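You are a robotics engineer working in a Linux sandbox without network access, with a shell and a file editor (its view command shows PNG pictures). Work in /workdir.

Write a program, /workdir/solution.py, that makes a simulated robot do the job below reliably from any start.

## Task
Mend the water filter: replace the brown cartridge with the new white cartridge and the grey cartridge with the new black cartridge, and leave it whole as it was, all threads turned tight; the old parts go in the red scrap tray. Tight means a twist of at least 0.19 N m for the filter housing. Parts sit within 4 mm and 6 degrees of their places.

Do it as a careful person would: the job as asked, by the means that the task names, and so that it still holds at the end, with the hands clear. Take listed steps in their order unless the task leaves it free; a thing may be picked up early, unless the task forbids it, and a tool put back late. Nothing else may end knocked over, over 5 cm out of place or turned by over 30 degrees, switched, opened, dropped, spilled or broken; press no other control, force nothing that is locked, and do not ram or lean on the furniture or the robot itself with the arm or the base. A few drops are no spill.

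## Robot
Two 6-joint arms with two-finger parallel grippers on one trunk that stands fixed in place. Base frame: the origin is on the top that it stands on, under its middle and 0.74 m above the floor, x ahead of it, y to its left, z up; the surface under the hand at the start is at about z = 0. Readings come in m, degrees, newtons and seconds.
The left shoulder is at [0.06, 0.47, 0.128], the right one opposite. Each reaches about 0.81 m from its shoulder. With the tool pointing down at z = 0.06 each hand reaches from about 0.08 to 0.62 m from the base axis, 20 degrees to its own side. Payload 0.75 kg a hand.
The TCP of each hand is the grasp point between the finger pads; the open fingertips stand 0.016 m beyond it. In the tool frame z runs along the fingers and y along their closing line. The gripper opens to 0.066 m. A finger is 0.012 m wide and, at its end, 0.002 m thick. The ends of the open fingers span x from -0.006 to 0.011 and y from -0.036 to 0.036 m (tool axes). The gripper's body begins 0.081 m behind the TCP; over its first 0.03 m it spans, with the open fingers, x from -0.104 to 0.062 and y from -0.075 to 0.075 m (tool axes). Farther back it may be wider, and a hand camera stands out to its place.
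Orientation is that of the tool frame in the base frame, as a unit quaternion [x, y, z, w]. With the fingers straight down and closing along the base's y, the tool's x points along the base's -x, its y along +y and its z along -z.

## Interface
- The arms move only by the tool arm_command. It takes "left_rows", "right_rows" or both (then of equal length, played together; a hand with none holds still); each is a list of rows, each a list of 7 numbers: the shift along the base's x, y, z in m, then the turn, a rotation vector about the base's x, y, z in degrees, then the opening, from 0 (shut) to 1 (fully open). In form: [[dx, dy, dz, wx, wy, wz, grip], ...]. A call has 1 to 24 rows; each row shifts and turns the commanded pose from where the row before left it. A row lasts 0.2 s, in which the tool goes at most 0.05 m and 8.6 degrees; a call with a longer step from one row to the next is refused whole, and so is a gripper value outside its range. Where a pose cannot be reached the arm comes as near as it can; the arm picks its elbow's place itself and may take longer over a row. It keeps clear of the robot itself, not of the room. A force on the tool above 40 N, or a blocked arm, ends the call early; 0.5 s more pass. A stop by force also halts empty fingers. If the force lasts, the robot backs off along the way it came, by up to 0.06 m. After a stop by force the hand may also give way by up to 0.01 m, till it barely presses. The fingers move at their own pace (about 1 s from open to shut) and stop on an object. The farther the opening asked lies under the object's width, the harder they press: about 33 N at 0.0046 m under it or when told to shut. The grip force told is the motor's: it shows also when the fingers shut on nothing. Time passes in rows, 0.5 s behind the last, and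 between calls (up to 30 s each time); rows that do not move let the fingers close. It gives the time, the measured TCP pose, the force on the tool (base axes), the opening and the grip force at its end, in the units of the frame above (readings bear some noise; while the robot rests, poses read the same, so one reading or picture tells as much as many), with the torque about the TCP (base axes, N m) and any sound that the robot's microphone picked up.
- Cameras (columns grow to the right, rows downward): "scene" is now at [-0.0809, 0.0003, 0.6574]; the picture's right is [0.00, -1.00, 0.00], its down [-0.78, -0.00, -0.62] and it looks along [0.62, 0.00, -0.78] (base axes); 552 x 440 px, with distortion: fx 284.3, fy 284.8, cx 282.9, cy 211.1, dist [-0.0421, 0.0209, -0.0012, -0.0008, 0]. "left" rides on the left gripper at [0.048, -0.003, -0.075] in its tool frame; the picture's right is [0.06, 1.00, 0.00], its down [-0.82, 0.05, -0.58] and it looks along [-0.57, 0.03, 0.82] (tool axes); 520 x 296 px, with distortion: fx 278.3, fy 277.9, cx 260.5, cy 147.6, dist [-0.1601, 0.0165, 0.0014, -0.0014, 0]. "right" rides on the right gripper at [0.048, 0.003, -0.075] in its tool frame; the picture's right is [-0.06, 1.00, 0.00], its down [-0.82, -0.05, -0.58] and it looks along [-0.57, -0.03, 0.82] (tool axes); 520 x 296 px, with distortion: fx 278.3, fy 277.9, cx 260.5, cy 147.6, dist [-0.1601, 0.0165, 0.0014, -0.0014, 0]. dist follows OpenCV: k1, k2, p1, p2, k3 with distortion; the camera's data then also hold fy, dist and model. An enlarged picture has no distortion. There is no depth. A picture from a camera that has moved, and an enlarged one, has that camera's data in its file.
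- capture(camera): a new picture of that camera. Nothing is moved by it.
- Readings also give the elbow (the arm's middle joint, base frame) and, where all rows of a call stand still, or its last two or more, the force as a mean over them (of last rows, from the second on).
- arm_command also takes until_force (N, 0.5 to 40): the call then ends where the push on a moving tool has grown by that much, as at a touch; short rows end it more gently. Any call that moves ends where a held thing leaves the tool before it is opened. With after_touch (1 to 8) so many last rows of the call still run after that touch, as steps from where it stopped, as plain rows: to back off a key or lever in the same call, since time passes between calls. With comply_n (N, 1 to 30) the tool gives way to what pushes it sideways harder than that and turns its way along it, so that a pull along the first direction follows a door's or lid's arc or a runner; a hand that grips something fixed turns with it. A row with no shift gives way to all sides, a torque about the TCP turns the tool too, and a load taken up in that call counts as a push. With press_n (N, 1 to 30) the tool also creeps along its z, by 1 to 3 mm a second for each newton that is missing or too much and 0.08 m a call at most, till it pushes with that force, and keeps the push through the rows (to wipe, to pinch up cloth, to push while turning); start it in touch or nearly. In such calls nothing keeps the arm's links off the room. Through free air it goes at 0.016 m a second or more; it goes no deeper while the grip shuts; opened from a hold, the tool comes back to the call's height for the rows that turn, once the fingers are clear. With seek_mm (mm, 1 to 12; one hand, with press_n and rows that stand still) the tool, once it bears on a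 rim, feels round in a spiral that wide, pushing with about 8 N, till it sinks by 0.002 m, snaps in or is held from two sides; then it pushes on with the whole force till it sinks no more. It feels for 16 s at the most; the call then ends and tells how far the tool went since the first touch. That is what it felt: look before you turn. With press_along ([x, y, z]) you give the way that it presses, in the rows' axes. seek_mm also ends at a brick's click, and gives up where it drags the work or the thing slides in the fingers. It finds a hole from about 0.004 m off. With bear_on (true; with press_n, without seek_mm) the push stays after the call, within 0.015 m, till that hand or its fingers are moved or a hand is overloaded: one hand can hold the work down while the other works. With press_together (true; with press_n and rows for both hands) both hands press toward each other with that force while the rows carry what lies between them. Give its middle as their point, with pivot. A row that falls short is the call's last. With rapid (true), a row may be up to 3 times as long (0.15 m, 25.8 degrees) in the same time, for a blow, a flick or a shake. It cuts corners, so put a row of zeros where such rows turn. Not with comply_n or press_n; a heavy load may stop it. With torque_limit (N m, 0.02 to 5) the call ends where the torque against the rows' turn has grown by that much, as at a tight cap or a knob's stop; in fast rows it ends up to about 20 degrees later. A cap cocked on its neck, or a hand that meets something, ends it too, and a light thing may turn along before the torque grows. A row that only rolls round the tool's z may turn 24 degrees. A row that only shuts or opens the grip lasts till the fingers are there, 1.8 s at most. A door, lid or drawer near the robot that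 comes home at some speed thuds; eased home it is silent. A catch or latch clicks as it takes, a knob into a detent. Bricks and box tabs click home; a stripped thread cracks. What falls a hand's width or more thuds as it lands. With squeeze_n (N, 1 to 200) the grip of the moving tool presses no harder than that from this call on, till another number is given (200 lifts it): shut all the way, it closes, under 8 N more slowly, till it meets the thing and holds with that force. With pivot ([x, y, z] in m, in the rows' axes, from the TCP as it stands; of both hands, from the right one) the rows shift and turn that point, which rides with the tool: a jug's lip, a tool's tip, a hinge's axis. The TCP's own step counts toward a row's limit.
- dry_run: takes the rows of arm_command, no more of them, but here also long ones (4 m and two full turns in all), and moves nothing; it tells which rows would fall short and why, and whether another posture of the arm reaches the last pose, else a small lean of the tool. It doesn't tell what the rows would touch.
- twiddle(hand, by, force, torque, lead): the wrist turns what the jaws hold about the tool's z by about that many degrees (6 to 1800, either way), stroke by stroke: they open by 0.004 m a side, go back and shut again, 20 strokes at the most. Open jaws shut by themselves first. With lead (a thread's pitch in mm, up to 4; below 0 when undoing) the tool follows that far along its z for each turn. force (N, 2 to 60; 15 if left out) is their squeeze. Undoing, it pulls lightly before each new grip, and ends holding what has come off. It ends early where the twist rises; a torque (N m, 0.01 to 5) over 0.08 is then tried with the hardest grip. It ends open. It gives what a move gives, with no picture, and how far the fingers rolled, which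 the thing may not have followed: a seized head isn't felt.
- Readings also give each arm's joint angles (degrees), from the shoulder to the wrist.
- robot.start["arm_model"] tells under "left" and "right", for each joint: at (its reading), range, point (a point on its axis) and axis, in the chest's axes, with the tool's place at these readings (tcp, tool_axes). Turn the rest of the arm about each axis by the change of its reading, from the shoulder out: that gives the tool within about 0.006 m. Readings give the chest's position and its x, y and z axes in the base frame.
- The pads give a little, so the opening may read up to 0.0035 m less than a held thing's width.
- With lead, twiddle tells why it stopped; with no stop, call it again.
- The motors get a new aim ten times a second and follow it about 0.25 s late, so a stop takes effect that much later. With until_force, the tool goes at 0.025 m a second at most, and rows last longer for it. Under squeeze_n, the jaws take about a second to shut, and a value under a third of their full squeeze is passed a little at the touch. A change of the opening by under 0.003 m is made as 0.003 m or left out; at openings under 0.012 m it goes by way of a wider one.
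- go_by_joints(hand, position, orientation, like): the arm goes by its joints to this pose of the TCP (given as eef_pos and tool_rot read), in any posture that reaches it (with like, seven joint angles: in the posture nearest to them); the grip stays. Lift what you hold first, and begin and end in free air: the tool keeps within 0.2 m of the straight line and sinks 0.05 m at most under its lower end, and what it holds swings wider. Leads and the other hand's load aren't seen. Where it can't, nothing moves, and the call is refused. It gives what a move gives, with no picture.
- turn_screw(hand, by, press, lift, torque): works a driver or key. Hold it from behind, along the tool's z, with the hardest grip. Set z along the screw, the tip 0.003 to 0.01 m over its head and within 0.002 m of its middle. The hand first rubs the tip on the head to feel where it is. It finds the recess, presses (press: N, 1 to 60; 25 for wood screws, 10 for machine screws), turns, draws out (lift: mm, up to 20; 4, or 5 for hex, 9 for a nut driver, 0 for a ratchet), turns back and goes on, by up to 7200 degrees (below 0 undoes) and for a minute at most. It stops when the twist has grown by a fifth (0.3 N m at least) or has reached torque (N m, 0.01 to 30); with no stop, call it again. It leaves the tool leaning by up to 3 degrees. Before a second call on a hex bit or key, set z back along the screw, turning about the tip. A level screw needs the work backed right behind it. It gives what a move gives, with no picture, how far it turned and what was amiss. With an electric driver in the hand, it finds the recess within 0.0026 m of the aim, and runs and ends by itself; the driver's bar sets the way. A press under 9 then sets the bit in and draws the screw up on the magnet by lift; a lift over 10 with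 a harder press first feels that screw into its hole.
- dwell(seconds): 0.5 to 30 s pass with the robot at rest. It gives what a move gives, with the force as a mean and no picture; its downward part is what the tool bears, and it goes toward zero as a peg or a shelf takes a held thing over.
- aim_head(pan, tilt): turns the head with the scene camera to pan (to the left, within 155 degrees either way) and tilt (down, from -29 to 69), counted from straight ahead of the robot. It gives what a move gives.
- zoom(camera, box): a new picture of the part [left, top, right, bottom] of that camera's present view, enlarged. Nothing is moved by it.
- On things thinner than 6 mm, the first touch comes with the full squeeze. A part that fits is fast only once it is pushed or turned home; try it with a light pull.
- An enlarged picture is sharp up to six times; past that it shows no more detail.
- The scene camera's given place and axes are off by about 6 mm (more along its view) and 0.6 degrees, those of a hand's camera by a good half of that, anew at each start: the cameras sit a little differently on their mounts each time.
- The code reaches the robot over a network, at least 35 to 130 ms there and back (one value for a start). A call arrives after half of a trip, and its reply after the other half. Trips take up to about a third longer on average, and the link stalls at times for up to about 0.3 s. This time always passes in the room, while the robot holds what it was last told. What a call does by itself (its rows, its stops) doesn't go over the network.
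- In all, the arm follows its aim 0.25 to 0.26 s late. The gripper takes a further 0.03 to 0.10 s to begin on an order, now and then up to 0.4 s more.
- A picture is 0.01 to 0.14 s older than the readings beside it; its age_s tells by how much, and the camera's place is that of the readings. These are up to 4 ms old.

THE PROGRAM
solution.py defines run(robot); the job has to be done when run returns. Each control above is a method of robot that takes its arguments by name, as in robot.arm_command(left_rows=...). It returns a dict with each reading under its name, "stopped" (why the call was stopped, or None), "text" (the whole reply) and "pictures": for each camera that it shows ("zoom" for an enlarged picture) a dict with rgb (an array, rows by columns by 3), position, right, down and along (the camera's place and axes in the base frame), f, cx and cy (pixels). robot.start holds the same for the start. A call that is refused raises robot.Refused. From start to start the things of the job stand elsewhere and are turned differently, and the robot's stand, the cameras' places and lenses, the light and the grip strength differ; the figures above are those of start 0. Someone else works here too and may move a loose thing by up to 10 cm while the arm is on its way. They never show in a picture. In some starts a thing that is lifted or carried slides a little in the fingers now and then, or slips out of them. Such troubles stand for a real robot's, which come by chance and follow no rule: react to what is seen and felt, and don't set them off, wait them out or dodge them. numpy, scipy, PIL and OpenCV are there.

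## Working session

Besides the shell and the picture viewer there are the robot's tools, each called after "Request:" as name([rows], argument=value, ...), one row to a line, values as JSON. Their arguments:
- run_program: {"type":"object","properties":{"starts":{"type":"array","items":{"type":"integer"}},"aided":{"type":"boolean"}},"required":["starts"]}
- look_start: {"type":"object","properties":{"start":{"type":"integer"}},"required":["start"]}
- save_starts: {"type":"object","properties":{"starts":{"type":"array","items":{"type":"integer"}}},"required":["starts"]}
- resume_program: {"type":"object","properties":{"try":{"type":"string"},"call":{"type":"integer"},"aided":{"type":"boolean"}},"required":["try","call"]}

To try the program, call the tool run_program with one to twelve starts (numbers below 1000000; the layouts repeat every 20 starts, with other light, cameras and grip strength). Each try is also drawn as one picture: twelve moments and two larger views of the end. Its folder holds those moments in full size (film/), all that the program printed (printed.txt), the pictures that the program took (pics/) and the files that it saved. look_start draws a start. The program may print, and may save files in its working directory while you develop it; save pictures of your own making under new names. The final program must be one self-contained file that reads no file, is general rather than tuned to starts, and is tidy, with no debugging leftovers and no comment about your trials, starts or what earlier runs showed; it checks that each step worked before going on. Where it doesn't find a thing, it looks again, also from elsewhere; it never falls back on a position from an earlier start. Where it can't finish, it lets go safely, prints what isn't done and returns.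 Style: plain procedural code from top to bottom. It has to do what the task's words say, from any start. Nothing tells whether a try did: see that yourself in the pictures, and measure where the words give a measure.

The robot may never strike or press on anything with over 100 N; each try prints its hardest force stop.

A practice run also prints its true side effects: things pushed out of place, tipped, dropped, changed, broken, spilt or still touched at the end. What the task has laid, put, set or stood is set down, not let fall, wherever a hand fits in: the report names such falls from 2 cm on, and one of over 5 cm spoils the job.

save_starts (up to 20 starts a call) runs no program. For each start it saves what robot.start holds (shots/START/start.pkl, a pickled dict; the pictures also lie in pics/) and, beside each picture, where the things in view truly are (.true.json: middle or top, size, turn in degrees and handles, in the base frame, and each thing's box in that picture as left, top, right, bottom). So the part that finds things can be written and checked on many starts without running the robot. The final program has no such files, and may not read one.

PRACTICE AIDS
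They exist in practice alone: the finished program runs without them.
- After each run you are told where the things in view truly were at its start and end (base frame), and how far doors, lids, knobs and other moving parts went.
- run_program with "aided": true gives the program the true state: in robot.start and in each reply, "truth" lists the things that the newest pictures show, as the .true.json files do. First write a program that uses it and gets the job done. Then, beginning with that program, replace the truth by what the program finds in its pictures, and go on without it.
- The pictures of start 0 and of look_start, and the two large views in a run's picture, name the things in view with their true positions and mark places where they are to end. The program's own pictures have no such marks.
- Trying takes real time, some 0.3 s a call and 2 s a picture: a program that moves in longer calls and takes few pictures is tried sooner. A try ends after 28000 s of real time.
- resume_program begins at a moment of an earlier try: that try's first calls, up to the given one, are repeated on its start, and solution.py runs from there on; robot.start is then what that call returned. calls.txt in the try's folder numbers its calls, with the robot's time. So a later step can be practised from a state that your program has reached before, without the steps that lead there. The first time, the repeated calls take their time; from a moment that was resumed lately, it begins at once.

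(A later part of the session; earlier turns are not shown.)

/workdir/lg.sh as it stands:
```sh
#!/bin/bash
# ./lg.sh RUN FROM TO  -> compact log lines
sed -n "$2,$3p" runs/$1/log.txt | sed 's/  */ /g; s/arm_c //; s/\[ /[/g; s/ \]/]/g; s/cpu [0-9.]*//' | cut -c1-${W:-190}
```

```bash
cd /workdir && ./lg.sh 037_start83 525 600
```

```text
 #259 r t=400.1 n=1 d [-8.5 0.8 19.2] [1.7 -1. -0.] p [0.3189 -0.0218 0.2468] F [-1.5, -4.4, -6.9] T [0.2, -0.11, 0.0] o 0.066 
 #260 r t=400.9 n=1 d [0.2 -3.6 4.7] [0.2 -0.2 -0.1] p [0.3175 -0.0235 0.2491] F [-3.6, -4.6, -7.5] T [0.25, -0.1, -0.01] o 0.066 
 < travel  
 FIT084 right housing socket ['right'] -> seen m/v/w 66/102/121 sur 0 c=[0.3249 -0.0342 0.1152] tilt=0.2 
 #262 r t=402.4 n=3 d [5.7 8.1 -47.7] [-5.7 3.5 0.1] p [0.3206 -0.0217 0.2196] F [-9.5, -13.9, -6.6] T [0.22, -0.18, 0.01] o 0.066 
 #263 r t=403.2 n=1 d [-0.7 3.4 -5.3] [-1.2 0.8 0.3] p [0.322 -0.0196 0.2129] F [-10.7, -18.4, -9.7] T [0.19, -0.23, -0.05] o 0.066 
 FIT085 right housing socket ['right'] -> seen m/v/w 114/138/160 sur 0 c=[0.3249 -0.0342 0.115] tilt=0.2 
 #265 r t=404.9 n=3 d [-1.4 -1.1 -17.] [1.5 -0.9 -0.4] p [0.3209 -0.0165 0.1781] F [13.1, 20.3, 6.2] T [-0.23, 0.18, 0.02] o 0.066 
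 #266 r t=405.6 n=1 d [0.5 -2.9 7.9] [0.9 -0.5 -0.5] p [0.3206 -0.0169 0.1851] F [5.9, 10.4, 0.6] T [0.05, -0.05, 0.0] o 0.066 
 #267 r t=406.4 n=1 d [0.7 -2.4 0.9] [0.1 -0. -0.1] p [0.3213 -0.0207 0.1884] F [10.6, 18.5, 6.3] T [-0.29, 0.06, 0.01] o 0.066 
 #268 r t=407.1 n=1 d [-0.2 2.9 -12.1] [-1.3 0.6 0.4] p [0.3212 -0.0207 0.1879] F [1.6, 2.0, 0.4] T [0.17, -0.01, -0.03] o 0.066 
 #269 r t=407.9 n=1 d [0.1 1.4 -1.9] [-0.2 0.3 0.1] p [0.3209 -0.0216 0.1878] F [-8.0, -13.4, -6.8] T [0.21, -0.17, -0.03] o 0.066 
 #270 r t=408.7 n=1 d [0.4 2.3 -1.8] [0. 0.2 -0.1] p [0.3207 -0.0189 0.1899] F [-10.3, -16.7, -7.8] T [0.23, -0.26, -0.01] o 0.066 
 #271 r t=409.4 n=1 d [1.5 -1.5 -4.8] [-0.5 0.3 -0.1] p [0.3205 -0.0181 0.1895] F [-3.5, -3.0, 0.2] T [0.01, -0.06, -0.01] o 0.066 
 #272 r t=410.2 n=1 d [0.8 -1.2 -3.5] [-0.4 -0.1 -0.] p [0.322 -0.019 0.1884] F [2.0, 3.7, 5.2] T [-0.19, 0.22, 0.0] o 0.066 
 #273 r t=410.9 n=1 d [-1.9 0.4 -2.2] [-0.2 0.1 0.1] p [0.322 -0.0194 0.1845] F [-0.4, -0.7, 2.0] T [0.13, -0.04, 0.02] o 0.066 
 < approach  c=[0.3249 -0.0342 0.115] tilt=0.2
 > thread_height right housing (call 273)
 FIT086 right housing socket ['sceneZ'] -> seen m/v/w 153/163/178 sur 0 c=[0.3244 -0.0344 0.1152] tilt=0.2 
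 < thread_height  0.048250078067197215 c=[0.3244 -0.0344 0.1152] tilt=0.2
 > stroke right right housing (call 274)
 > grasp right right housing (call 274)
 #275 r t=413.1 n=1 d [0. 0. 0.] [0. 0. 0.] p [0.3213 -0.019 0.1829] F [-1.5, -3.2, 3.3] T [0.07, -0.26, -0.04] o 0.0389 
 < grasp  c=[0.3247 -0.0343 0.1153] tilt=0.0
 #276 r t=418.4 n=24 d [0.5 1. 1.6] [3.7 -14.7 189.4] p [0.3221 -0.0189 0.1835] F [-10.9, -19.0, -7.1] T [0.63, -0.37, -0.06] o 0.039 
 < stroke  False c=[0.3247 -0.0343 0.1168] tilt=0.0
 #277 r t=419.6 n=1 d [0. 0. 0.] [0. 0. 0.] p [0.3213 -0.018 0.183] F [-6.5, -10.7, -4.7] T [0.13, 0.03, 0.01] o 0.066 
 > thread_height right housing (call 277)
 FIT087 right housing socket ['sceneZ'] -> seen m/v/w 167/171/181 sur 0 c=[0.3248 -0.0344 0.1161] tilt=0.1 
 < thread_height  0.04909307534481663 c=[0.3248 -0.0344 0.1161] tilt=0.1
 > stroke right right housing (call 278)
 #279 r t=425.4 n=24 d [-0.5 -0.9 0.] [-3.6 14.6 -189.2] p [0.3208 -0.0183 0.1633] F [-1.4, -4.6, -5.9] T [0.25, -0.1, -0.01] o 0.066 
 #280 r t=426.2 n=1 d [0.5 -1.3 29.2] [2.5 -1.8 -0.5] p [0.3209 -0.0194 0.1875] F [-1.0, -1.7, -6.9] T [0.27, -0.08, 0.02] o 0.066 
 > grasp right right housing (call 280)
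 #281 r t=427.5 n=1 d [0. 0. 0.] [0. 0. 0.] p [0.321 -0.019 0.1885] F [-0.2, 0.4, -7.8] T [-0.11, -0.03, 0.01] o 0.0379 
 < grasp  c=[0.3247 -0.0343 0.1161] tilt=0.0
 #282 r t=432.6 n=24 d [0.5 1. 1.6] [-2.7 -22.9 188.6] p [0.3224 -0.0187 0.1899] F [7.9, 14.0, 13.8] T [0.07, -0.16, 0.03] o 0.0381 stopped in row 23 (right hand): the force on the tool pass
 ! stroke TROUBLE stopped in row 23 (right hand): the force on the tool passed its limit at 40 N (the readings are from after the stop); the commanded pose is now the measured one
 ! unscrew TROUBLE stopped in row 23 (right hand): the force on the tool passed its limit at 40 N (the readings are from after the stop); the commanded pose is now the measured one
! bring TROUBLE stopped in row 23 (right hand): the force on the tool passed its limit at 40 N (the readings are from after the stop); the commanded pose is now the measured one
> recover (call 282)
 #283 dwell r t=434.7 n=1 d [0. 0. 0.] [0. 0. 0.] p [0.3223 -0.0188 0.1899] F [8.4, 12.3, 11.5] T [-0.29, 0.0, 0.03] o 0.0381 {'seconds': 1.5} ['stops so far: 1, the hardest at 40 N']
 > go_home left (call 283)
 < go_home  
 #284 r t=435.8 n=1 d [0. 0. 0.] [0. 0. 0.] p [0.3223 -0.0189 0.1855] F [4.8, 6.2, 2.5] T [0.05, 0.05, 0.03] o 0.066 ['stops so far: 1, the hardest at 40 N']
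 #285 r t=437.6 n=6 d [-0.2 -2.9 52.8] [4. -2.6 0.2] p [0.3224 -0.0187 0.2288] F [-3.2, -5.2, -7.7] T [0.31, -0.06, -0.02] o 0.066 ['stops so far: 1, the hardest at 40 N']
 #286 r t=438.3 n=1 d [-0.2 -2.4 7.8] [1. -0.5 0.1] p [0.323 -0.0195 0.2367] F [11.2, 19.1, 8.2] T [-0.3, 0.08, -0.01] o 0.066 ['stops so far: 1, the hardest at 40 N']
 > go_home right (call 286)
 > travel right 0.02 (call 286)
 #287 r t=439.6 n=3 d [-78.5 -12.1 15.3] [-0.1 0.5 -0.1] p [0.2477 -0.0312 0.2592] F [8.1, 17.6, 8.8] T [-0.23, 0.15, 0.07] o 0.066 ['stops so far: 1, the hardest at 40 N']
 #288 r t=444.2 n=20 d [46.4 -464. 69.9] [-4.5 5.4 -131.1] p [0.2963 -0.5018 0.3447] F [8.7, -0.2, 5.7] T [-0.01, -0.29, 0.02] o 0.066 ['stops so far: 1, the hardest at 40 N']
 < travel  
 < go_home  
< recover  True
> bring right housing table (call 288)
 > survey (call 288)
 FIT088 cover table ['scene'] -> seen m/v/w 87/94/94 sur 0 c=[0.2827 0.5484 0.036] tilt=0.0 yaw=179.2 
 FIT089 tray table ['scene'] -> seen m/v/w 29/29/29 sur 0 c=[0.265 -0.2728 0.02] tilt=0.0 yaw=-0.9 
 FIT090 leaflet table ['scene'] -> seen m/v/w 54/78/78 sur 0 c=[0.605 0.3012 0.133] tilt=0.0 yaw=13.0 
 FIT091 white cartridge table ['scene'] -> seen m/v/w 38/39/39 sur 0 c=[0.2657 0.2815 0.06] tilt=0.0 
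 FIT092 black cartridge table ['scene'] -> seen m/v/w 22/24/31 sur 0 c=[0.3879 0.2654 0.06] tilt=0.0 
 FIT093 left housing table ['scene'] -> seen m/v/w 33/35/35 sur 0 c=[0.1317 0.245 0.067] tilt=0.0 
 < survey  []
 > locate right housing (call 289)
 < locate  c=[0.3247 -0.0343 0.1177] tilt=0.0
 > unscrew right housing (call 289)
 > thread_height right housing (call 289)
 FIT094 right housing socket ['sceneZ'] -> seen m/v/w 179/182/182 sur 0 c=[0.3245 -0.0345 0.1179] tilt=0.1 
 < thread_height  0.050938819348518495 c=[0.3245 -0.0345 0.1179] tilt=0.1
 > plan_strokes right housing (call 290)
 < plan_strokes  c=[0.3247 -0.0343 0.1179] tilt=0.0
 > thread_height right housing (call 290)
 FIT095 right housing socket ['sceneZ'] -> seen m/v/w 180/184/184 sur 0 c=[0.3246 -0.0345 0.1178] tilt=0.1 
 < thread_height  0.050834741941255944 c=[0.3246 -0.0345 0.1178] tilt=0.1
 > approach right right housing (call 291)
 #292 r t=447.8 n=1 d [0. 0. 0.] [0. 0. 0.] p [0.2952 -0.5021 0.344] F [7.4, -0.8, 5.1] T [-0.04, -0.21, 0.04] o 0.066 ['stops so far: 1, the hardest at 40 N']
```

```bash
cd /workdir && cat src/b_see.py
```

```text
# ------------------------------------------------------------------------------------ seeing

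NEAR = 0.02

# How far a thing may be from its recorded pose (shift, turn), by what it is on. A part is on
# 'filter' when it is fast there, and in 'socket' while it is loose.
PLAY = {'table': (0.03, 0.03, 0.0007, 0.005, 0.005, 0.3),
        'socket': (0.003, 0.003, 0.01, 0.03, 0.03, 0.1),
        **dict.fromkeys(HANDS, (0.005, 0.0015, 0.006, 0.03, 0.15, 0.04))}
KNOWN = (0.002, 0.002, 0.001, 0.01, 0.01, 0.03)  # the same, once it has been seen from close by


def as_view(camera, picture):
    told = np.eye(4)
    told[:3] = np.column_stack([picture[key] for key in ('right', 'down', 'along', 'position')])
    return {'camera': camera, 'told': told, 'arms': arms_now(), 'rgb': picture['rgb'].astype(np.float32),
            'f': np.array([picture['f'], picture.get('fy', picture['f'])]),
            'centre': np.array([picture['cx'], picture['cy']]), 'dist': picture.get('dist', [0] * 5)}


def take(camera):
    state['views'][camera] = as_view(camera, ask('capture', camera=camera)['pictures'][camera])
    return state['views'][camera]


def enlarge(camera, point, half):
    """A picture of the surroundings of a point, half metres wide to each side."""
    view = state['views'][camera]
    seen = apply(inv(eye(view)), [point])
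    size = np.array(view['rgb'].shape[1::-1], float)
    reach = size * min(half * view['f'][0] / seen[0, 2] / size[0], 0.5)
    middle = np.clip(pixels(view, seen)[0], reach, size - reach)
    box = [float(v) for v in np.r_[middle - reach, middle + reach]]
    return as_view(camera, ask('zoom', camera=camera, box=box)['pictures']['zoom'])


def eye(view, errors=None):
    """The true frame of the camera."""
    errors = state['errors'] if errors is None else errors
    camera, told = view['camera'], view['told']
    if camera in HANDS:
        told = anchor(camera, errors, view['arms']) @ inv(view['arms'][camera][0]) @ told
    return told @ frame(*errors[MOUNT[camera]].reshape(2, 3))


def pixels(view, points):
    """Where points, given in the camera's frame, lie in the picture."""
    x, y = np.clip(points[:, :2] / np.maximum(points[:, 2:], 1e-3), -1.4, 1.4).T
    k1, k2, p1, p2, _ = view['dist']
    r2 = x * x + y * y
    bend = 1 + k1 * r2 + k2 * r2 * r2
    bent = [x * bend + 2 * p1 * x * y + p2 * (r2 + 2 * x * x), y * bend + p1 * (r2 + 2 * y * y) + 2 * p2 * x * y]
    return view['centre'] + view['f'] * np.stack(bent, -1)


def colours(view, spots):
    """The picture's colours at a table of pixel positions; NaN outside it."""
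    spots = spots.astype(np.float32)
    return cv2.remap(view['rgb'], spots[..., 0], spots[..., 1], cv2.INTER_LINEAR, borderValue=(np.nan,) * 3)


def tone(rgb):
    """Redness, blueness and lightness, on a scale that the light's strength hardly changes."""
    red, green, blue = np.moveaxis(np.log(rgb + 12), -1, 0)
    return np.stack([red - green, blue - green, (red + green + blue) / 3], -1)


def is_black(rgb):
    return rgb.max(-1) < 58


def looks(rgb, colour):
    red, blue, light = np.moveaxis(tone(rgb), -1, 0)
    if colour == 'blue':
        return (blue - red > 0.4) & (blue > 0.1)
    if colour == 'green':
        return (red < -0.45) & (blue < -0.1)
    if colour == 'red':
        return red > 0.7
    if colour == 'brown':
        return (red > 0.08) & (red < 0.65) & (blue < -0.25)
    if colour in ('white', 'grey'):
        return (abs(red) < 0.22) & (abs(blue) < 0.4) & (light > (4.5 if colour == 'white' else 3.9))
    return is_black(rgb) if colour == 'black' else light < 5.0


def is_edge(inside, outside, colour):
    """Whether two colours fit the inner and the outer side of a piece's outline."""
    step = tone(inside) - tone(outside)
    if colour == 'hole':
        return step[..., 2] < -0.35
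    if colour in ('white', 'grey', 'brown'):
        weight = (1, 1, 0.5 if colour == 'brown' else 0)
        return looks(inside, colour) & (norm(step * weight, axis=-1) > 0.15)
    return looks(inside, colour) & ~looks(outside, colour) & (norm(step, axis=-1) > 0.2)


def is_hidden(inside, outside, colour):
    """Whether the picture's border or the black arm covers this bit of an outline."""
    hidden = np.isnan(inside[..., 0] + outside[..., 0])
    if colour not in ('hole', 'black'):
        hidden |= is_black(inside)
    if colour != 'green':
        hidden |= is_black(outside)
    return hidden


def in_front(corners):
    """The corners of a convex piece, cut off where it comes too near the camera's plane."""
    far, near = corners[corners[:, 2] > NEAR], corners[corners[:, 2] <= NEAR][:, None]
    cuts = near + (far - near) * (NEAR - near[..., 2:]) / (far[:, 2:] - near[..., 2:])
    return np.vstack([far, cuts.reshape(-1, 3)])


def outline(view, seen_at, wanted):
    """Points along the outlines of the wanted things, where nothing else covers them.

    seen_at gives the pose of each thing in the camera's frame. The result lists, for each piece,
    the thing, the colour, the points in the camera's frame and the outward normals in the picture.
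    """
    solids = []
    for name, pose in seen_at.items():
        for part in SHAPES[things[name]['kind']]:
            corners = in_front(apply(pose, part['corners']))
            if len(corners):
                flat = corners[:, :2] / corners[:, 2:] * view['f'][0]
                order = cv2.convexHull(flat.astype(np.float32), returnPoints=False)[:, 0]
                sides = np.roll(flat[order], -1, 0) - flat[order]
                solids.append((name, part, corners[order], flat[order], sides, unit(sides[:, ::-1] * (1, -1))))
    result = []
    for name, part, corners, hull, sides, normals in solids:
        if name not in wanted or not part['colour']:
            continue
        real = np.maximum(corners[:, 2], np.roll(corners[:, 2], -1)) > NEAR + 1e-6
        ends = np.r_[0, np.cumsum(np.minimum(norm(sides, axis=1), 600) * real)]
        count = int(np.clip(ends[-1] / 3, 10, 120))
        along = (np.arange(count) + 0.5) * ends[-1] / count
        side = np.searchsorted(ends, along) - 1
        share = ((along - ends[side]) / np.diff(ends)[side])[:, None]
        points = corners[side] * (1 - share) + np.roll(corners, -1, 0)[side] * share
        flat = points[:, :2] / points[:, 2:] * view['f'][0]
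        nearest, alike = np.full(count, np.inf), np.zeros(count, bool)
        for other, cover, _, rim, _, outward in solids:
            if rim is hull or (rim.min(0) > flat.max(0) + 3).any() or (rim.max(0) < flat.min(0) - 3).any():
                continue
            back = inv(seen_at[other])
            slope = points @ back[:3, :3].T @ FACES.T
            entry = np.where(slope < 0, (cover['bounds'] - FACES @ back[:3, 3]) / np.minimum(slope, -1e-9), 0).max(1)
            nearer = ((flat @ outward.T - (rim * outward).sum(1)).max(1) < 3) & (entry < nearest)
            nearest[nearer], alike[nearer] = entry[nearer], cover['colour'] == part['colour']
        free = ~alike & (nearest > 1 - 0.002 / points[:, 2]) & (norm(points[:, :2], axis=1) < 1.2 * points[:, 2])
        if free.any():
            result.append((name, part['colour'], points[free], normals[side][free]))
    return result


def shift_scores(view, rims, shifts):
    """How well an outline fits the picture, for each of many shifts (in pixels)."""
    found = visible = total = 0
    for _, colour, points, normals in rims:
        width = np.clip((0.003 if colour == 'hole' else 0.005) * view['f'][0] / points[:, 2:], 1.5, 6)
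        spots = pixels(view, points) + shifts[:, None]
        inside, outside = colours(view, spots - normals * width), colours(view, spots + normals * width)
        shown = ~is_hidden(inside, outside, colour)
        found = found + (is_edge(inside, outside, colour) & shown).sum(1)
        visible, total = visible + shown.sum(1), total + len(points)
    return found / (0.6 * visible + 0.4 * total + 1e-9) + np.zeros(len(shifts))


def find_edges(view, spots, normals, colour, reach):
    """Looks along each normal for the edge: how far out it lies, whether found, whether visible."""
    steps = np.arange(-reach - 4, reach + 5.0)
    strip = colours(view, spots[:, None] + steps[:, None] * normals[:, None])
    inside, outside = (strip[:, 1:-7] + strip[:, 2:-6]) / 2, (strip[:, 6:-2] + strip[:, 7:-1]) / 2
    hidden = is_hidden(inside, outside, colour)
    sharpness = norm((tone(strip[:, 3:-5]) - tone(strip[:, 5:-3])) * (1, 1, 0.5), axis=-1)
    score = np.where(is_edge(inside, outside, colour) & ~hidden, sharpness * np.exp(-(steps[4:-4] / reach) ** 2), 0)
    row, best = np.arange(len(spots)), np.nan_to_num(score).argmax(1)
    for _ in range(2):
        low, rise = outside[row, best] ** 2, inside[row, best] ** 2 - outside[row, best] ** 2
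        window = strip[row[:, None], best[:, None] + np.arange(1, 8)] ** 2 - low[:, None]
        filled = np.clip((window * rise[:, None]).sum(-1) / ((rise * rise).sum(-1)[:, None] + 1e-6), 0, 1)
        offset = steps[best + 4] - 3.5 + filled.sum(1)
        best = np.clip(np.round(np.nan_to_num(offset)).astype(int) + reach, 0, 2 * reach)
    found = (np.nan_to_num(score).max(1) > 0) & np.isfinite(offset)
    return offset, found, found | ~hidden[:, reach]


def seen_poses(view, errors, names, loose):
    """The poses of things in the camera's frame, with the loose one moved as estimated."""
    back = inv(eye(view, errors))
    anchors = {on: back @ anchor(on, errors, view['arms']) for on in {things[name]['on'] for name in names}}
    poses = {}
    for name in names:
        on, pose = things[name]['on'], things[name]['pose']
        poses[name] = anchors[on] @ (moved(name, errors) if name == loose else pose)
    return poses


def moved(name, errors):
    pose = things[name]['pose']
    shift, turn = errors[MOVE].reshape(2, 3)
    return about(np.zeros(3) if things[name]['on'] in HANDS else pose[:3, 3], turn, shift) @ pose


def mark_edges(view, errors, wanted, loose, width, search):
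    """Pairs the outlines' points with the edges in the picture, within width metres of them.

    With search (metres), the outline that is in doubt is first slid over the picture.
    """
    poses = seen_poses(view, errors, [name for name in things if things[name]['on'] and name != 'robot'], loose)
    rims = outline(view, poses, wanted)
    slid = [rim for rim in rims if loose in (None, rim[0])]
    shift = np.zeros(2)
    if search and slid:
        scale = view['f'][0] / np.mean([rim[2][:, 2].mean() for rim in slid])
        steps = np.linspace(-search, search, 2 * int(search / min(0.004, 5 / scale)) + 1)
        shifts = grid(steps, steps)
        scores = shift_scores(view, slid, shifts * scale) - 0.1 * norm(shifts, axis=1) / search
        shift = shifts[scores.argmax()] * scale
    marks = []
    for name, colour, points, normals in rims:
        scale = view['f'][0] / points[:, 2].mean()
        spots = pixels(view, points) + shift * (loose in (None, name))
        offset, found, visible = find_edges(view, spots, normals, colour, int(np.clip(width * scale, 3, 16)))
        marks.append({'name': name, 'points': apply(inv(poses[name]), points)[found], 'normals': normals[found],
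                      'edges': (spots + offset[:, None] * normals)[found], 'visible': visible.sum(),
                      'all': len(points), 'noise': np.hypot(0.5, 0.0003 * scale), 'scale': scale})
    return marks


def misses(views, marks, errors, loose):
    """How far each marked point lies from its edge, in units of its noise."""
    result = [np.zeros(0)]
    for view, view_marks in zip(views, marks):
        poses = seen_poses(view, errors, {mark['name'] for mark in view_marks}, loose)
        for mark in view_marks:
            gap = pixels(view, apply(poses[mark['name']], mark['points'])) - mark['edges']
            result.append((gap * mark['normals']).sum(1) / mark['noise'])
    return np.concatenate(result)


def fit(views, name, search=0.0, strict=False, known=False):
    """Matches a thing, and the filter with it, to pictures taken at one moment.

    If the thing is there, its pose and the robot's errors are brought up to date. Gives 'seen',
    'gone' or, where too little of it would show, 'hidden'.
    """
    firm = [other for other in things if things[other]['on'] == 'filter']
    loose = None if name in firm or name == 'fingers' else name
    judged = firm if name in firm else [name]
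    play = np.minimum(PLAY[things[name]['on']] if loose else 1.0, KNOWN if known else np.ones(6))
    doubt = np.diag(np.r_[DRIFT, SLACK_DOUBT, play] ** 2)
    doubt[:LASTING, :LASTING] += state['doubt']
    errors, weight_before = state['errors'].copy(), inv(doubt)
    for width, slide in ((0.007, search), (0.005, 0), (0.003, 0), (0.0015, 0)):
        marks = [mark_edges(view, errors, firm + [name], loose, width, slide) for view in views]
        for tolerance in (1e3 if slide else 4, width / 0.001, width / 0.0015):
            miss = misses(views, marks, errors, loose)
            slopes = np.stack([misses(views, marks, errors + 1e-5 * one, loose) - miss
                               for one in np.eye(len(errors))], 1) / 1e-5
            trust = 0.15 / (1 + (miss / tolerance) ** 2)
            weight = weight_before + slopes.T @ (slopes * trust[:, None])
            errors -= np.linalg.solve(weight, slopes.T @ (trust * miss) + weight_before @ (errors - state['errors']))
    marks = [[mark for mark in view_marks if mark['name'] in judged] for view_marks in marks]
    leeway = 5 if name in ('tray', 'leaflet') else 2
    allowed = [np.full(len(mark['edges']), max(leeway, 0.0012 * mark['scale'] / mark['noise']))
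               for view_marks in marks for mark in view_marks]
    matched = (abs(misses(views, marks, errors, loose)) < np.concatenate([[]] + allowed)).sum()
    visible, whole = [sum(mark[key] for view_marks in marks for mark in view_marks) for key in ('visible', 'all')]
    change = (errors - state['errors'])[:LASTING]
    surprise = change @ weight_before[:LASTING, :LASTING] @ change
    state['last fit'] = 'm/v/w %d/%d/%d sur %.0f' % (matched, visible, whole, surprise)  # DEV
    if visible < max(50 if strict else 12, 0.2 * whole):
        return 'hidden'
    if matched < (0.65 if strict else 0.5) * visible or surprise > 60:
        return 'gone'
    if things[name]['on'] == 'table':
        errors[MOVE] *= (1, 1, 0, 0, 0, 1)
    if loose:
        things[name]['pose'] = moved(name, errors)
    state['errors'][:LASTING] = errors[:LASTING]
    state['doubt'] = inv(weight)[:LASTING, :LASTING]
    return 'seen'
```

```bash
cd /workdir && cat src/d_find.py; cat runs/037_start77/printed.txt 2>/dev/null | head -20; ls runs/037_start77 | head -5
```

```text
# ----------------------------------------------------------------------------- finding things

TABLE = ((-0.1, 0.72), (-0.72, 0.72))  # the stretch in x and y that is searched
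HEAD_TILT = 54


def rest_poses(name, lying):
    """The ways in which a lost thing can rest on the table, turned no farther than need be."""
    kind = things[name]['kind']
    if not lying:
        turns = {'cover': range(-87, 90, 6), 'tray': range(-88, 90, 8), 'leaflet': range(-30, 31, 4)}
        return [spin(heading_of(things[name]['pose']) + turn) for turn in turns.get(kind, [0])]
    if kind in CARTRIDGES:
        return [spin(heading) @ frame((-0.06, 0, 0.022), (0, np.pi / 2, 0)) for heading in range(0, 180, 10)]
    if kind == 'housing':
        return [spin(heading) @ frame((-0.067, 0, 0.0405), (0, np.pi / 2 + 0.094, 0)) for heading in range(0, 360, 10)]
    return []


def candidates(view, name, rests, stretch):
    """The few poses on the table at which a thing's outline fits a picture best."""
    back, tile, found = inv(eye(view)), 0.06, []
    parts = SHAPES[things[name]['kind']]
    height = UP * apply(rests[0], [part['middle'] for part in parts])[:, 2].mean()
    colour = [part['colour'] for part in parts if part['colour']][-1]
    to_colour = cv2.distanceTransform((~looks(view['rgb'], colour)).astype(np.uint8), cv2.DIST_L2, 3)
    offsets = grid(*[(np.arange(10) - 4.5) * tile / 10] * 2, [0])
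    for middle in grid(*[np.arange(low + tile / 2, high + tile / 2, tile) for low, high in stretch], [0]):
        seen = apply(back, np.vstack([middle, middle + offsets]) + height)
        spots = pixels(view, seen)
        column, row = np.clip(spots[0], 0, np.array(to_colour.shape[::-1]) - 1).astype(int)
        away = to_colour[row, column] + norm(spots[0] - (column, row))
        if seen[0, 2] < 0.05 or away > 0.1 * view['f'][0] / seen[0, 2]:
            continue
        for rest in rests:
            pose = frame(middle) @ rest
            scores = shift_scores(view, outline(view, {name: back @ pose}, [name]), spots[1:] - spots[0])
            found.append((scores.max(), middle + offsets[scores.argmax()] + height, rest))
    best = []
    for score, middle, rest in sorted(found, key=lambda entry: -entry[0]):
        if score < 0.3 or len(best) == 5:
            break
        if all(norm(middle - other) > 0.03 for other, _ in best) and gaps(middle[None], [name, 'tray'])[0] > 0.005:
            best.append((middle, frame(middle * (1, 1, 0)) @ rest))
    return [pose for _, pose in best]


def try_pose(camera, name, on, place):
    """Whether a closer look finds the thing at this place; if so, it is recorded there."""
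    before = dict(things[name])
    note(name, on, place)
    parts = SHAPES[things[name]['kind']]
    corners = apply(place, np.vstack([part['corners'] for part in parts]))
    half = 0.03 + 1.3 * norm(corners - corners.mean(0), axis=1).max()
    if fit([enlarge(camera, corners.mean(0), half)], name, 0.012, strict=True) == 'seen':
        return True
    things[name] = before
    return False


def search(view, name, fallen=False):
    """Looks for a thing all over a picture: standing on the table or else fallen over."""
    for lying in (False, True)[:1 + fallen]:
        rests = rest_poses(name, lying)
        for pose in candidates(view, name, rests, TABLE) if rests else []:
            if try_pose(view['camera'], name, 'table', pose):
                return True
    return False


def look_in_seat(name):
    """Fits a part that is loose on the filter to an enlarged picture. If it is gone, it counts as lost."""
    if fit([enlarge('scene', place_of(name)[:3, 3] + 0.05 * UP, 0.15)], name, 0.01) == 'gone':
        lose(name)


def seat_poses(kind):
    """The ways in which a loose part can rest in its seat: upright, or leaning on the neck."""
    leans = {'cover': [], 'housing': [(0.0045, -0.0025, 21), (0.002, 0, 10)],
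             **dict.fromkeys(CARTRIDGES, [(0, 0.007, 18), (0, 0.0035, 9)])}
    return [np.eye(4)] + [spin(heading) @ frame((out, 0, up), (0, np.radians(tilt), 0))
                          for out, up, tilt in leans[kind] for heading in range(0, 360, 15)]


def is_in_seat(name):
    """Whether a lost part is in its seat, if no other part is."""
    if name not in state['seat']:
        return False
    seat = anchor('filter') @ state['seat'][name]
    middle = apply(seat, [(0, 0, 0.06)])
    if things[name]['kind'] in CARTRIDGES and gaps(middle)[0] < 0:
        return False
    view = enlarge('scene', middle[0], 0.15)
    shifts = grid(*[np.arange(-12, 13, 2)] * 2)
    poses = sorted(seat @ np.array(seat_poses(things[name]['kind'])), key=lambda pose: -shift_scores(
        view, outline(view, {name: inv(eye(view)) @ pose}, [name]), shifts).max())
    return any(try_pose('scene', name, 'socket', pose) for pose in poses[:3] + [seat])


def survey():
    """Checks in a new picture that all loose things are where they were. Gives those that are not."""
    view = take('scene')
    gone = [name for name in things if things[name]['on'] == 'table' and name != 'robot'
            and not is_in_place(view, name)]
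    for name in gone:
        lose(name)
    for name in gone:
        search(view, name)
    return gone


def is_in_place(view, name):
    before = place_of(name)
    return fit([view], name) != 'gone' and norm(place_of(name)[:3, 3] - before[:3, 3]) < 0.02


def viewpoints(hand, target, count):
    """Well spread tool frames from which the hand's camera sees a point, clear of the fingers."""
    tools = np.array([frame((x, y, z)) @ spin(heading) @ leaning(tilt) for x, y, z, heading, tilt in
                      grid(target[0] + np.arange(-0.2, 0.11, 0.05), target[1] + np.arange(-0.2, 0.21, 0.05),
                           (0.28, 0.33), range(-150, 151, 20), (0, 15, 30))])
    seen = np.array([apply(inv(tool @ state['camera'][hand]), [target])[0] for tool in tools])
    slope = seen[:, :2] / seen[:, 2:]
    tools = tools[(abs(slope[:, 0]) < 0.25) & (slope[:, 1] > -0.35) & (slope[:, 1] < -0.05) & (strain(hand, tools) < 2)]
    tools = tools[room(hand, tools, 0.066) > 0.045]
    traits = np.hstack([tools[:, :3, 3] / 0.15, tools[:, :3, 1], tools[:, :3, 2] * 2])
    chosen = [int(strain(hand, tools).argmin())] if len(tools) else []
    while 0 < len(chosen) < count:
        chosen.append(int(norm(traits[:, None] - traits[chosen], axis=-1).min(1).argmax()))
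    return sorted(tools[chosen], key=lambda tool: tool[0, 1])


def look_from(hand, tool):
    travel(hand, tool, 0.02)
    ask('dwell', seconds=0.5)
    return take(hand)


def locate(name):
    """Makes sure that a thing's place is known, looking with the hands too if need be."""
    if things[name]['on']:
        return
    view = take('scene')
    if is_in_seat(name) or search(view, name, fallen=True):
        return
    for x, y in grid((0.12, -0.12), (0.1, -0.1, 0.3, -0.3)):
        target = anchor('filter')[:3, 3] + (x, y, 0.06)
        hand = 'left' if target[1] > 0 else 'right'
        found = any(search(look_from(hand, tool), name, fallen=True) for tool in viewpoints(hand, target, 1))
        go_home(hand)
        if found:
            return
    raise Trouble(f'the {name} is not to be found')


def find_filter():
    """Finds the filter by its cover, turning the head if need be, and then fits all of it."""
    rests = [spin(heading) @ frame((0, 0, COVER_SEAT)) for heading in range(-36, 37, 6)]
    parts = ('filter', 'cover', 'left housing', 'right housing')
    for pan in (0, 20, -20):
        ask('aim_head', pan=pan, tilt=HEAD_TILT)
        for pose in candidates(take('scene'), 'cover', rests, ((0.15, 0.57), (-0.36, 0.36))):
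            state['errors'][FILTER] = pose[0, 3], pose[1, 3], np.radians(heading_of(pose))
            for name in parts:
                things[name]['on'] = 'filter'
            if fit([enlarge('scene', pose[:3, 3] - 0.03 * UP, 0.19)], 'filter', 0.02) == 'seen':
                return
            for name in parts:
                things[name]['on'] = None
    raise Trouble('the filter is not to be found')


def find_fingers(hand):
    """Learns from the open fingertips how the hand's camera sits."""
    things['fingers'] = {'kind': 'fingers', 'on': hand, 'pose': np.eye(4)}
    take(hand)
    view = enlarge(hand, apply(anchor(hand), [(0, 0, 0.012)])[0], 0.06)
    for forward in (0, 0.005, -0.005, 0.01, -0.01, 0):
        state['errors'][MOUNT[hand]][2] = forward
        if fit([view], 'fingers', 0.012, strict=True) == 'seen':
            break
    del things['fingers']


def calibrate(hand):
    """Learns the arm's errors from views of the filter. Where they disagree, it doubts anew."""
    for count in (5, 6, 7):
        seen = 0
        for tool in viewpoints(hand, anchor('filter')[:3, 3] + 0.13 * UP, count):
            seen += fit([look_from(hand, tool)], 'filter', 0.015 if seen > 1 else 0.045) == 'seen'
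        go_home(hand)
        if seen >= 4:
            return
        state['doubt'] += np.diag((FIRST_DOUBT / 2) ** 2)
        find_fingers(hand)
    raise Trouble(f'the {hand} hand does not make out the filter')


Trouble: the right hand does not make out the filter
Trouble: stopped in row 1 (right hand): the held thing left the tool; the commanded pose is now the measured one
The filter is mended.
calls 1175 clock 1735.0 cpu 268
calls.pkl
calls.txt
ck0000.pkl
ck0172.pkl
ck0256.pkl
```

```bash
cd /workdir && grep -n "FIT\|calibrate\|TROUBLE\|find_fingers" runs/037_start77/log.txt | sed 's/  */ /g' | cut -c1-150 | head -90
```

```text
14: FIT001 filter filter ['sceneZ'] -> seen m/v/w 487/541/541 sur 8 c=[ 0.3748 -0.0442 0.115 ] tilt=0.0 cpu 0.3
17:> find_fingers left (call 6)
18: FIT002 fingers left ['leftZ'] -> seen m/v/w 140/149/240 sur 1 cpu 0.3
19:< find_fingers cpu 0.3 
20:> find_fingers right (call 8)
21: FIT003 fingers right ['rightZ'] -> seen m/v/w 117/150/240 sur 2 cpu 0.4
22:< find_fingers cpu 0.5 
24: FIT004 tray table ['sceneZ'] -> seen m/v/w 168/204/204 sur 3 c=[ 0.3181 -0.4275 0.02 ] tilt=0.0 yaw=-0.0 cpu 0.5
27: FIT005 leaflet table ['sceneZ'] -> gone m/v/w 8/92/92 sur 0 c=[ 0.281 -0.003 0.133] tilt=0.0 yaw=2.0 cpu 0.2
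28: FIT006 leaflet table ['sceneZ'] -> gone m/v/w 6/90/90 sur 0 c=[ 0.281 -0.195 0.133] tilt=0.0 yaw=-2.0 cpu 0.1
29: FIT007 leaflet table ['sceneZ'] -> seen m/v/w 63/83/83 sur 1 c=[0.6367 0.2068 0.133 ] tilt=0.0 yaw=3.4 cpu 0.3
32: FIT008 black cartridge table ['sceneZ'] -> seen m/v/w 185/199/213 sur 0 c=[0.4186 0.1392 0.06 ] tilt=0.0 cpu 0.4
35: FIT009 white cartridge table ['sceneZ'] -> seen m/v/w 143/162/162 sur 0 c=[0.1238 0.0392 0.06 ] tilt=0.0 cpu 0.4
37:> calibrate left (call 17)
42: FIT010 filter filter ['left'] -> seen m/v/w 245/302/368 sur 2 c=[ 0.3756 -0.0428 0.115 ] tilt=0.0 cpu 0.4
47: FIT011 filter filter ['left'] -> seen m/v/w 178/208/307 sur 1 c=[ 0.3758 -0.0442 0.115 ] tilt=0.0 cpu 0.4
52: FIT012 filter filter ['left'] -> seen m/v/w 166/212/371 sur 1 c=[ 0.3759 -0.0442 0.115 ] tilt=0.0 cpu 0.4
57: FIT013 filter filter ['left'] -> seen m/v/w 133/164/294 sur 1 c=[ 0.376 -0.044 0.115] tilt=0.0 cpu 0.3
62: FIT014 filter filter ['left'] -> seen m/v/w 196/218/253 sur 0 c=[ 0.3759 -0.0439 0.115 ] tilt=0.0 cpu 0.3
69:< calibrate cpu 2.3 
70:> calibrate right (call 34)
75: FIT015 filter filter ['right'] -> seen m/v/w 123/150/211 sur 19 c=[ 0.3801 -0.0393 0.115 ] tilt=0.0 cpu 0.2
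80: FIT016 filter filter ['right'] -> gone m/v/w 124/231/283 sur 118 c=[ 0.3801 -0.0393 0.115 ] tilt=0.0 cpu 0.4
85: FIT017 filter filter ['right'] -> seen m/v/w 129/184/247 sur 45 c=[ 0.3781 -0.0383 0.115 ] tilt=0.0 cpu 0.4
91: FIT018 filter filter ['right'] -> gone m/v/w 210/266/398 sur 126 c=[ 0.3781 -0.0383 0.115 ] tilt=0.0 cpu 0.4
96: FIT019 filter filter ['right'] -> gone m/v/w 150/183/222 sur 70 c=[ 0.3781 -0.0383 0.115 ] tilt=0.0 cpu 0.3
102: > find_fingers right (call 51)
103: FIT020 fingers right ['rightZ'] -> gone m/v/w 101/157/240 sur 9 cpu 0.5
104: FIT021 fingers right ['rightZ'] -> seen m/v/w 104/156/240 sur 1 cpu 0.5
105: < find_fingers cpu 1.0 
110: FIT022 filter filter ['right'] -> seen m/v/w 142/174/219 sur 6 c=[ 0.3787 -0.0424 0.115 ] tilt=0.0 cpu 0.3
115: FIT023 filter filter ['right'] -> gone m/v/w 83/202/284 sur 115 c=[ 0.3787 -0.0424 0.115 ] tilt=0.0 cpu 0.4
120: FIT024 filter filter ['right'] -> seen m/v/w 148/190/248 sur 10 c=[ 0.3777 -0.0379 0.115 ] tilt=0.0 cpu 0.4
126: FIT025 filter filter ['right'] -> gone m/v/w 15/315/377 sur 4 c=[ 0.3777 -0.0379 0.115 ] tilt=0.0 cpu 0.5
131: FIT026 filter filter ['right'] -> gone m/v/w 49/281/400 sur 46 c=[ 0.3777 -0.0379 0.115 ] tilt=0.0 cpu 0.4
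136: FIT027 filter filter ['right'] -> seen m/v/w 100/188/220 sur 11 c=[ 0.3739 -0.0385 0.115 ] tilt=0.0 cpu 0.3
142: > find_fingers right (call 73)
143: FIT028 fingers right ['rightZ'] -> gone m/v/w 99/158/240 sur 7 cpu 0.5
144: FIT029 fingers right ['rightZ'] -> seen m/v/w 103/154/240 sur 1 cpu 0.5
145: < find_fingers cpu 1.0 
150: FIT030 filter filter ['right'] -> seen m/v/w 119/212/320 sur 31 c=[ 0.417 -0.0459 0.115 ] tilt=0.0 cpu 0.4
155: FIT031 filter filter ['right'] -> gone m/v/w 122/196/278 sur 80 c=[ 0.417 -0.0459 0.115 ] tilt=0.0 cpu 0.4
160: FIT032 filter filter ['right'] -> gone m/v/w 85/175/250 sur 45 c=[ 0.417 -0.0459 0.115 ] tilt=0.0 cpu 0.3
165: FIT033 filter filter ['right'] -> gone m/v/w 105/115/210 sur 195 c=[ 0.417 -0.0459 0.115 ] tilt=0.0 cpu 0.3
171: FIT034 filter filter ['right'] -> seen m/v/w 189/324/349 sur 43 c=[ 0.4015 -0.0316 0.115 ] tilt=0.0 cpu 0.4
176: FIT035 filter filter ['right'] -> gone m/v/w 139/269/391 sur 67 c=[ 0.4015 -0.0316 0.115 ] tilt=0.0 cpu 0.4
181: FIT036 filter filter ['right'] -> gone m/v/w 32/178/237 sur 112 c=[ 0.4015 -0.0316 0.115 ] tilt=0.0 cpu 0.3
187: > find_fingers right (call 98)
188: FIT037 fingers right ['rightZ'] -> seen m/v/w 150/155/240 sur 6 cpu 0.5
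189: < find_fingers cpu 0.5 
190:! calibrate TROUBLE the right hand does not make out the filter
204: FIT038 filter filter ['sceneZ'] -> seen m/v/w 489/541/541 sur 8 c=[ 0.3748 -0.0442 0.115 ] tilt=0.0 cpu 0.4
207:> find_fingers left (call 105)
208: FIT039 fingers left ['leftZ'] -> seen m/v/w 138/142/240 sur 2 cpu 0.3
209:< find_fingers cpu 0.3 
210:> find_fingers right (call 107)
211: FIT040 fingers right ['rightZ'] -> seen m/v/w 125/150/240 sur 2 cpu 0.4
212:< find_fingers cpu 0.5 
214: FIT041 tray table ['sceneZ'] -> seen m/v/w 169/203/203 sur 3 c=[ 0.3177 -0.4273 0.02 ] tilt=0.0 yaw=0.0 cpu 0.4
217: FIT042 leaflet table ['sceneZ'] -> gone m/v/w 8/92/92 sur 0 c=[ 0.281 -0.003 0.133] tilt=0.0 yaw=2.0 cpu 0.2
218: FIT043 leaflet table ['sceneZ'] -> gone m/v/w 6/92/92 sur 0 c=[ 0.281 -0.195 0.133] tilt=0.0 yaw=-2.0 cpu 0.1
219: FIT044 leaflet table ['sceneZ'] -> gone m/v/w 26/98/98 sur 0 c=[0.239 0.009 0.133] tilt=0.0 yaw=2.0 cpu 0.2
220: FIT045 leaflet table ['sceneZ'] -> seen m/v/w 64/83/83 sur 0 c=[0.6357 0.207 0.133 ] tilt=0.0 yaw=3.2 cpu 0.4
223: FIT046 black cartridge table ['sceneZ'] -> seen m/v/w 188/201/212 sur 0 c=[0.4177 0.1395 0.06 ] tilt=0.0 cpu 0.4
226: FIT047 white cartridge table ['sceneZ'] -> seen m/v/w 143/162/162 sur 0 c=[0.1236 0.0397 0.06 ] tilt=0.0 cpu 0.4
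228:> calibrate left (call 117)
233: FIT048 filter filter ['left'] -> seen m/v/w 245/300/366 sur 2 c=[ 0.3754 -0.0426 0.115 ] tilt=0.0 cpu 0.5
238: FIT049 filter filter ['left'] -> seen m/v/w 184/218/314 sur 1 c=[ 0.3755 -0.0439 0.115 ] tilt=0.0 cpu 0.4
243: FIT050 filter filter ['left'] -> seen m/v/w 167/215/372 sur 1 c=[ 0.3756 -0.0439 0.115 ] tilt=0.0 cpu 0.4
248: FIT051 filter filter ['left'] -> seen m/v/w 131/166/299 sur 0 c=[ 0.3757 -0.044 0.115 ] tilt=0.0 cpu 0.3
253: FIT052 filter filter ['left'] -> seen m/v/w 188/210/243 sur 0 c=[ 0.3756 -0.0439 0.115 ] tilt=0.0 cpu 0.3
259:< calibrate cpu 2.3 
260:> calibrate right (call 133)
265: FIT053 filter filter ['right'] -> seen m/v/w 118/149/196 sur 20 c=[ 0.3798 -0.0383 0.115 ] tilt=0.0 cpu 0.3
270: FIT054 filter filter ['right'] -> gone m/v/w 138/231/282 sur 110 c=[ 0.3798 -0.0383 0.115 ] tilt=0.0 cpu 0.4
275: FIT055 filter filter ['right'] -> seen m/v/w 126/170/243 sur 38 c=[ 0.3777 -0.0375 0.115 ] tilt=0.0 cpu 0.4
281: FIT056 filter filter ['right'] -> gone m/v/w 212/267/397 sur 109 c=[ 0.3777 -0.0375 0.115 ] tilt=0.0 cpu 0.4
286: FIT057 filter filter ['right'] -> gone m/v/w 150/180/221 sur 63 c=[ 0.3777 -0.0375 0.115 ] tilt=0.0 cpu 0.3
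292: > find_fingers right (call 150)
293: FIT058 fingers right ['rightZ'] -> seen m/v/w 117/156/240 sur 7 cpu 0.5
294: < find_fingers cpu 0.5 
299: FIT059 filter filter ['right'] -> seen m/v/w 134/153/283 sur 8 c=[ 0.3674 -0.0366 0.115 ] tilt=0.0 cpu 0.3
304: FIT060 filter filter ['right'] -> seen m/v/w 175/191/224 sur 11 c=[ 0.3718 -0.0364 0.115 ] tilt=0.0 cpu 0.3
309: FIT061 filter filter ['right'] -> seen m/v/w 191/283/298 sur 15 c=[ 0.3725 -0.0357 0.115 ] tilt=0.0 cpu 0.4
314: FIT062 filter filter ['right'] -> seen m/v/w 154/158/234 sur 24 c=[ 0.3687 -0.0345 0.115 ] tilt=0.0 cpu 0.3
320: FIT063 filter filter ['right'] -> seen m/v/w 191/242/400 sur 15 c=[ 0.369 -0.035 0.115] tilt=0.0 cpu 0.4
325: FIT064 filter filter ['right'] -> seen m/v/w 175/180/219 sur 4 c=[ 0.3685 -0.0349 0.115 ] tilt=0.0 cpu 0.3
331:< calibrate cpu 5.3 
335: FIT065 tray table ['scene'] -> seen m/v/w 31/31/31 sur 2 c=[ 0.3162 -0.4179 0.02 ] tilt=0.0 yaw=0.4 cpu 0.3
336: FIT066 leaflet table ['scene'] -> seen m/v/w 63/76/76 sur 0 c=[0.6335 0.2124 0.133 ] tilt=0.0 yaw=3.6 cpu 0.3
```

```bash
cd /workdir && cat dev/replay.py; cat dev/tail.py; ls runs/037_start77 | grep -v "^fit\|^ck"
```

```text
import sys, pickle, os, numpy as np, cv2, importlib.util
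os.chdir('/workdir')
src = ''.join(open(f'src/{n}.py').read() for n in ('a_base', 'b_see', 'c_move', 'd_find', 'e_job')) + open('dev/tail.py').read()
exec(compile(src, 'sol', 'exec'), globals())
D['keep'] = False; D['log'] = sys.stdout
def load(path):
    s = pickle.load(open(path, 'rb'))
    for v in s['views']: v['rgb'] = cv2.imdecode(v['rgb'], 1).astype(np.float32)
    things.clear(); things.update(s['things'])
    state.update(errors=s['errors'].copy(), doubt=s['doubt'].copy(), reply=s['reply'], shoulder=s['shoulder'], views={})
    D['truth'] = s['truth']
    return s
def refit(path):
    s = load(path)
    r = fit(s['views'], s['name'], *s['args'][0], **s['args'][1])
    return s, r
def sheet(ims, out, cols=2, width=1500):
    w = max(i.shape[1] for i in ims); h = max(i.shape[0] for i in ims)
    rows = (len(ims) + cols - 1) // cols
    M = np.zeros((h * rows, w * cols, 3), np.uint8)
    for k, im in enumerate(ims): M[(k // cols) * h:(k // cols) * h + im.shape[0], (k % cols) * w:(k % cols) * w + im.shape[1]] = im
    if M.shape[1] > width: M = cv2.resize(M, None, fx=width / M.shape[1], fy=width / M.shape[1], interpolation=cv2.INTER_AREA)
    cv2.imwrite(out, M[..., ::-1])
if __name__ == '__main__':
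    ims = []
    run_dir = sys.argv[1]
    for k in sys.argv[2:]:
        s, r = refit(f'runs/{run_dir}/fit{int(k):03d}.pkl')
        for v in s['views']:
            im = overlay(v, [s['name']]); cv2.putText(im, f"{k} {s['name']} {r}", (5, 25), 0, 0.9, (255, 0, 0), 2); ims.append(im)
    sheet(ims, 'pics/z.png', 1 if len(ims) == 1 else 2 if len(ims) <= 6 else 3)


# ======================================================================== DEV TAIL (not final)
import time as _time, traceback as _tb, pickle as _pk, os as _os, base64 as _b64, zlib as _zl
np.set_printoptions(precision=4, suppress=True, linewidth=220)
D = {'n': 0, 'depth': 0, 'truth': [], 'k': 0, 'log': None, 'views': []}
TRUE_NAME = {'cover': 'white filter cover', 'housing': 'filter housing', 'tray': 'red scrap tray', 'leaflet': 'leaflet', **{c: c + ' cartridge' for c in CARTRIDGES}}
HALF = {'cover': 0.036, 'housing': 0.067, 'tray': 0.02, 'leaflet': 0.133, **dict.fromkeys(CARTRIDGES, 0.06)}
def L(*a):
    if D['log'] is None: D['log'] = open('log.txt', 'w')
    print('  ' * D['depth'] + ' '.join(str(x) for x in a), file=D['log'], flush=True)
def _err(name):
    th = things.get(name)
    if not th or not th['on'] or th['kind'] not in TRUE_NAME: return ''
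    P = place_of(name); c = apply(P, [(0, 0, HALF[th['kind']])])[0]
    ts = [t for t in D['truth'] if t['name'] == TRUE_NAME[th['kind']] and 'centre' in t]
    s = 'c=%s tilt=%.1f' % (c.round(4), angle(P[:3, 2], UP))
    if th['kind'] in ('cover', 'tray', 'leaflet'): s += ' yaw=%.1f' % np.degrees(np.arctan2(P[1, 0], P[0, 0]))
    if ts:
        t = min(ts, key=lambda t: norm(c - t['centre']))
        s += ' ERR=%s ttilt=%s tyaw=%s' % (((c - t['centre']) * 1000).round(1), t['tilt'], t['yaw'])
    return s
_ask = ask
def ask(control, **k):
    r = _ask(control, **k); D['n'] += 1
    if 'truth' in r: D['truth'] = r['truth']
    if 'left_eef_pos' in r: D.setdefault('calls', []).append((D['n'], control, k, {a: b for a, b in r.items() if a not in ('pictures', 'text', 'truth')}))
    if 'left_eef_pos' in r:
        h = 'left' if 'left_rows' in k or k.get('hand') == 'left' else 'right'
        rows = np.array(k.get(h + '_rows', np.zeros((1, 7))))
        extra = [l for l in r['text'].split('\n') if not l.startswith(('clock', 'left_', 'right_', 'chest', 'head', 'left joints', 'right joints')) and l.strip()]
        L('#%d' % D['n'], control[:5], h[0], 't=%.1f' % r['clock'], 'n=%d' % len(rows), 'd', (rows[:, :3].sum(0) * 1000).round(1), rows[:, 3:6].sum(0).round(1), 'p', np.array(r[h + '_eef_pos']),
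          'F', r[h + '_wrist_force'], 'T', r[h + '_ft_torque'], 'o', r[h + '_opening'], {a: b for a, b in k.items() if 'rows' not in a} or '', r['stopped'] or '', str(extra)[:300] if extra else '')
    return r
def overlay(view, names, errors=None, loose=None):
    errors = state['errors'] if errors is None else errors
    im = cv2.resize(view['rgb'].astype(np.uint8), None, fx=2, fy=2, interpolation=cv2.INTER_LINEAR)
    poses = seen_poses(view, errors, [n for n in things if things[n]['on'] and n != 'robot'], loose)
    for n, colour, pts, nr in outline(view, poses, [n for n in things if things[n]['on']]):
        for u, v in pixels(view, pts):
            cv2.circle(im, (int(round((2 * u + 0.5) * 8)), int(round((2 * v + 0.5) * 8))), 8, (255, 0, 255) if n in names else (255, 255, 0), -1, cv2.LINE_AA, 3)
    return im
_fit = fit
def fit(views, name, *a, **k):
    t0 = _time.process_time(); D['k'] += 1
    snap = {'views': [dict(v, rgb=v['rgb'].astype(np.uint8)) for v in views], 'name': name, 'args': (a, k), 'things': {n: dict(t) for n, t in things.items()},
            'errors': state['errors'].copy(), 'doubt': state['doubt'].copy(), 'truth': D['truth'], 'reply': {q: state['reply'][q] for q in state['reply'] if q not in ('pictures', 'text')}, 'shoulder': state['shoulder']}
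    r = _fit(views, name, *a, **k)
    L('FIT%03d' % D['k'], name, things[name]['on'], [v['camera'] + ('' if any(v['dist']) else 'Z') for v in views], '->', r, state.get('last fit', ''), _err(name if name != 'filter' else 'left housing'), 'cpu %.1f' % (_time.process_time() - t0))
    if D.get('keep', True):
        for v in snap['views']: v['rgb'] = cv2.imencode('.png', v['rgb'])[1]
        _pk.dump(snap, open('fit%03d.pkl' % D['k'], 'wb'))
    return r
def checkpoint():
    keep = {k: v for k, v in state.items() if k not in ('robot', 'reply', 'views', 'bare view')}
    _pk.dump((keep, things), open('ck%04d.pkl' % D['n'], 'wb'))
def _wrap(fname, ck=False):
    f = globals()[fname]
    def g(*a, **k):
        if ck: checkpoint()
        t0 = _time.process_time()
        L('>', fname, *[x for x in a if isinstance(x, (str, int, float))], '(call %d)' % D['n']); D['depth'] += 1
        try:
            r = f(*a, **k)
        except Trouble as e:
            D['depth'] -= 1; L('!', fname, 'TROUBLE', e); raise
        D['depth'] -= 1
        show = r
        if fname == 'plan': show = [{q: (round(float(w), 2) if np.isscalar(w) and not isinstance(w, str) else w) for q, w in r[0].items() if np.isscalar(w)}, bool(r[1])]
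        L('<', fname, 'cpu %.1f' % (_time.process_time() - t0), str(show)[:200].replace('\n', ' ') if isinstance(show, (str, float, bool, list)) else '', *[_err(x) for x in a if isinstance(x, str) and x in things])
        return r
    globals()[fname] = g
for _n in 'unscrew twist_off comes_up put find_filter find_fingers calibrate search survey locate plan approach pick carry set_down seat release go_home travel lower plan_strokes thread_height stroke inspect grasp recover'.split():
    if _n in globals(): _wrap(_n)
for _n in 'bring tighten'.split(): _wrap(_n)
_attempt = attempt
def attempt(step, *a):
    checkpoint(); L('STEP', [i for i, e in enumerate(STEPS) if e[1] is step and e[2:] == a][:1], step.__name__, a, '(call %d)' % D['n'])
    return _attempt(globals()[step.__name__] if step.__name__ in globals() else step, *a)
_run = run
def run(robot):
    D['truth'] = robot.start.get('truth', [])
    try:
        _run(robot)
    except Exception as e:
        L(_tb.format_exc()); print('FAILED', repr(e)[:200], [f.name for f in _tb.extract_tb(e.__traceback__) if f.name not in ('g', 'run')])
    _pk.dump(({a: b for a, b in robot.start.items() if a != 'pictures'}, D.get('calls')), open('calls.pkl', 'wb'))
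    print('calls', D['n'], 'clock', state['reply']['clock'], 'cpu %.0f' % _time.process_time())
calls.pkl
calls.txt
film
film.png
log.txt
pics
printed.txt
solution.py
```

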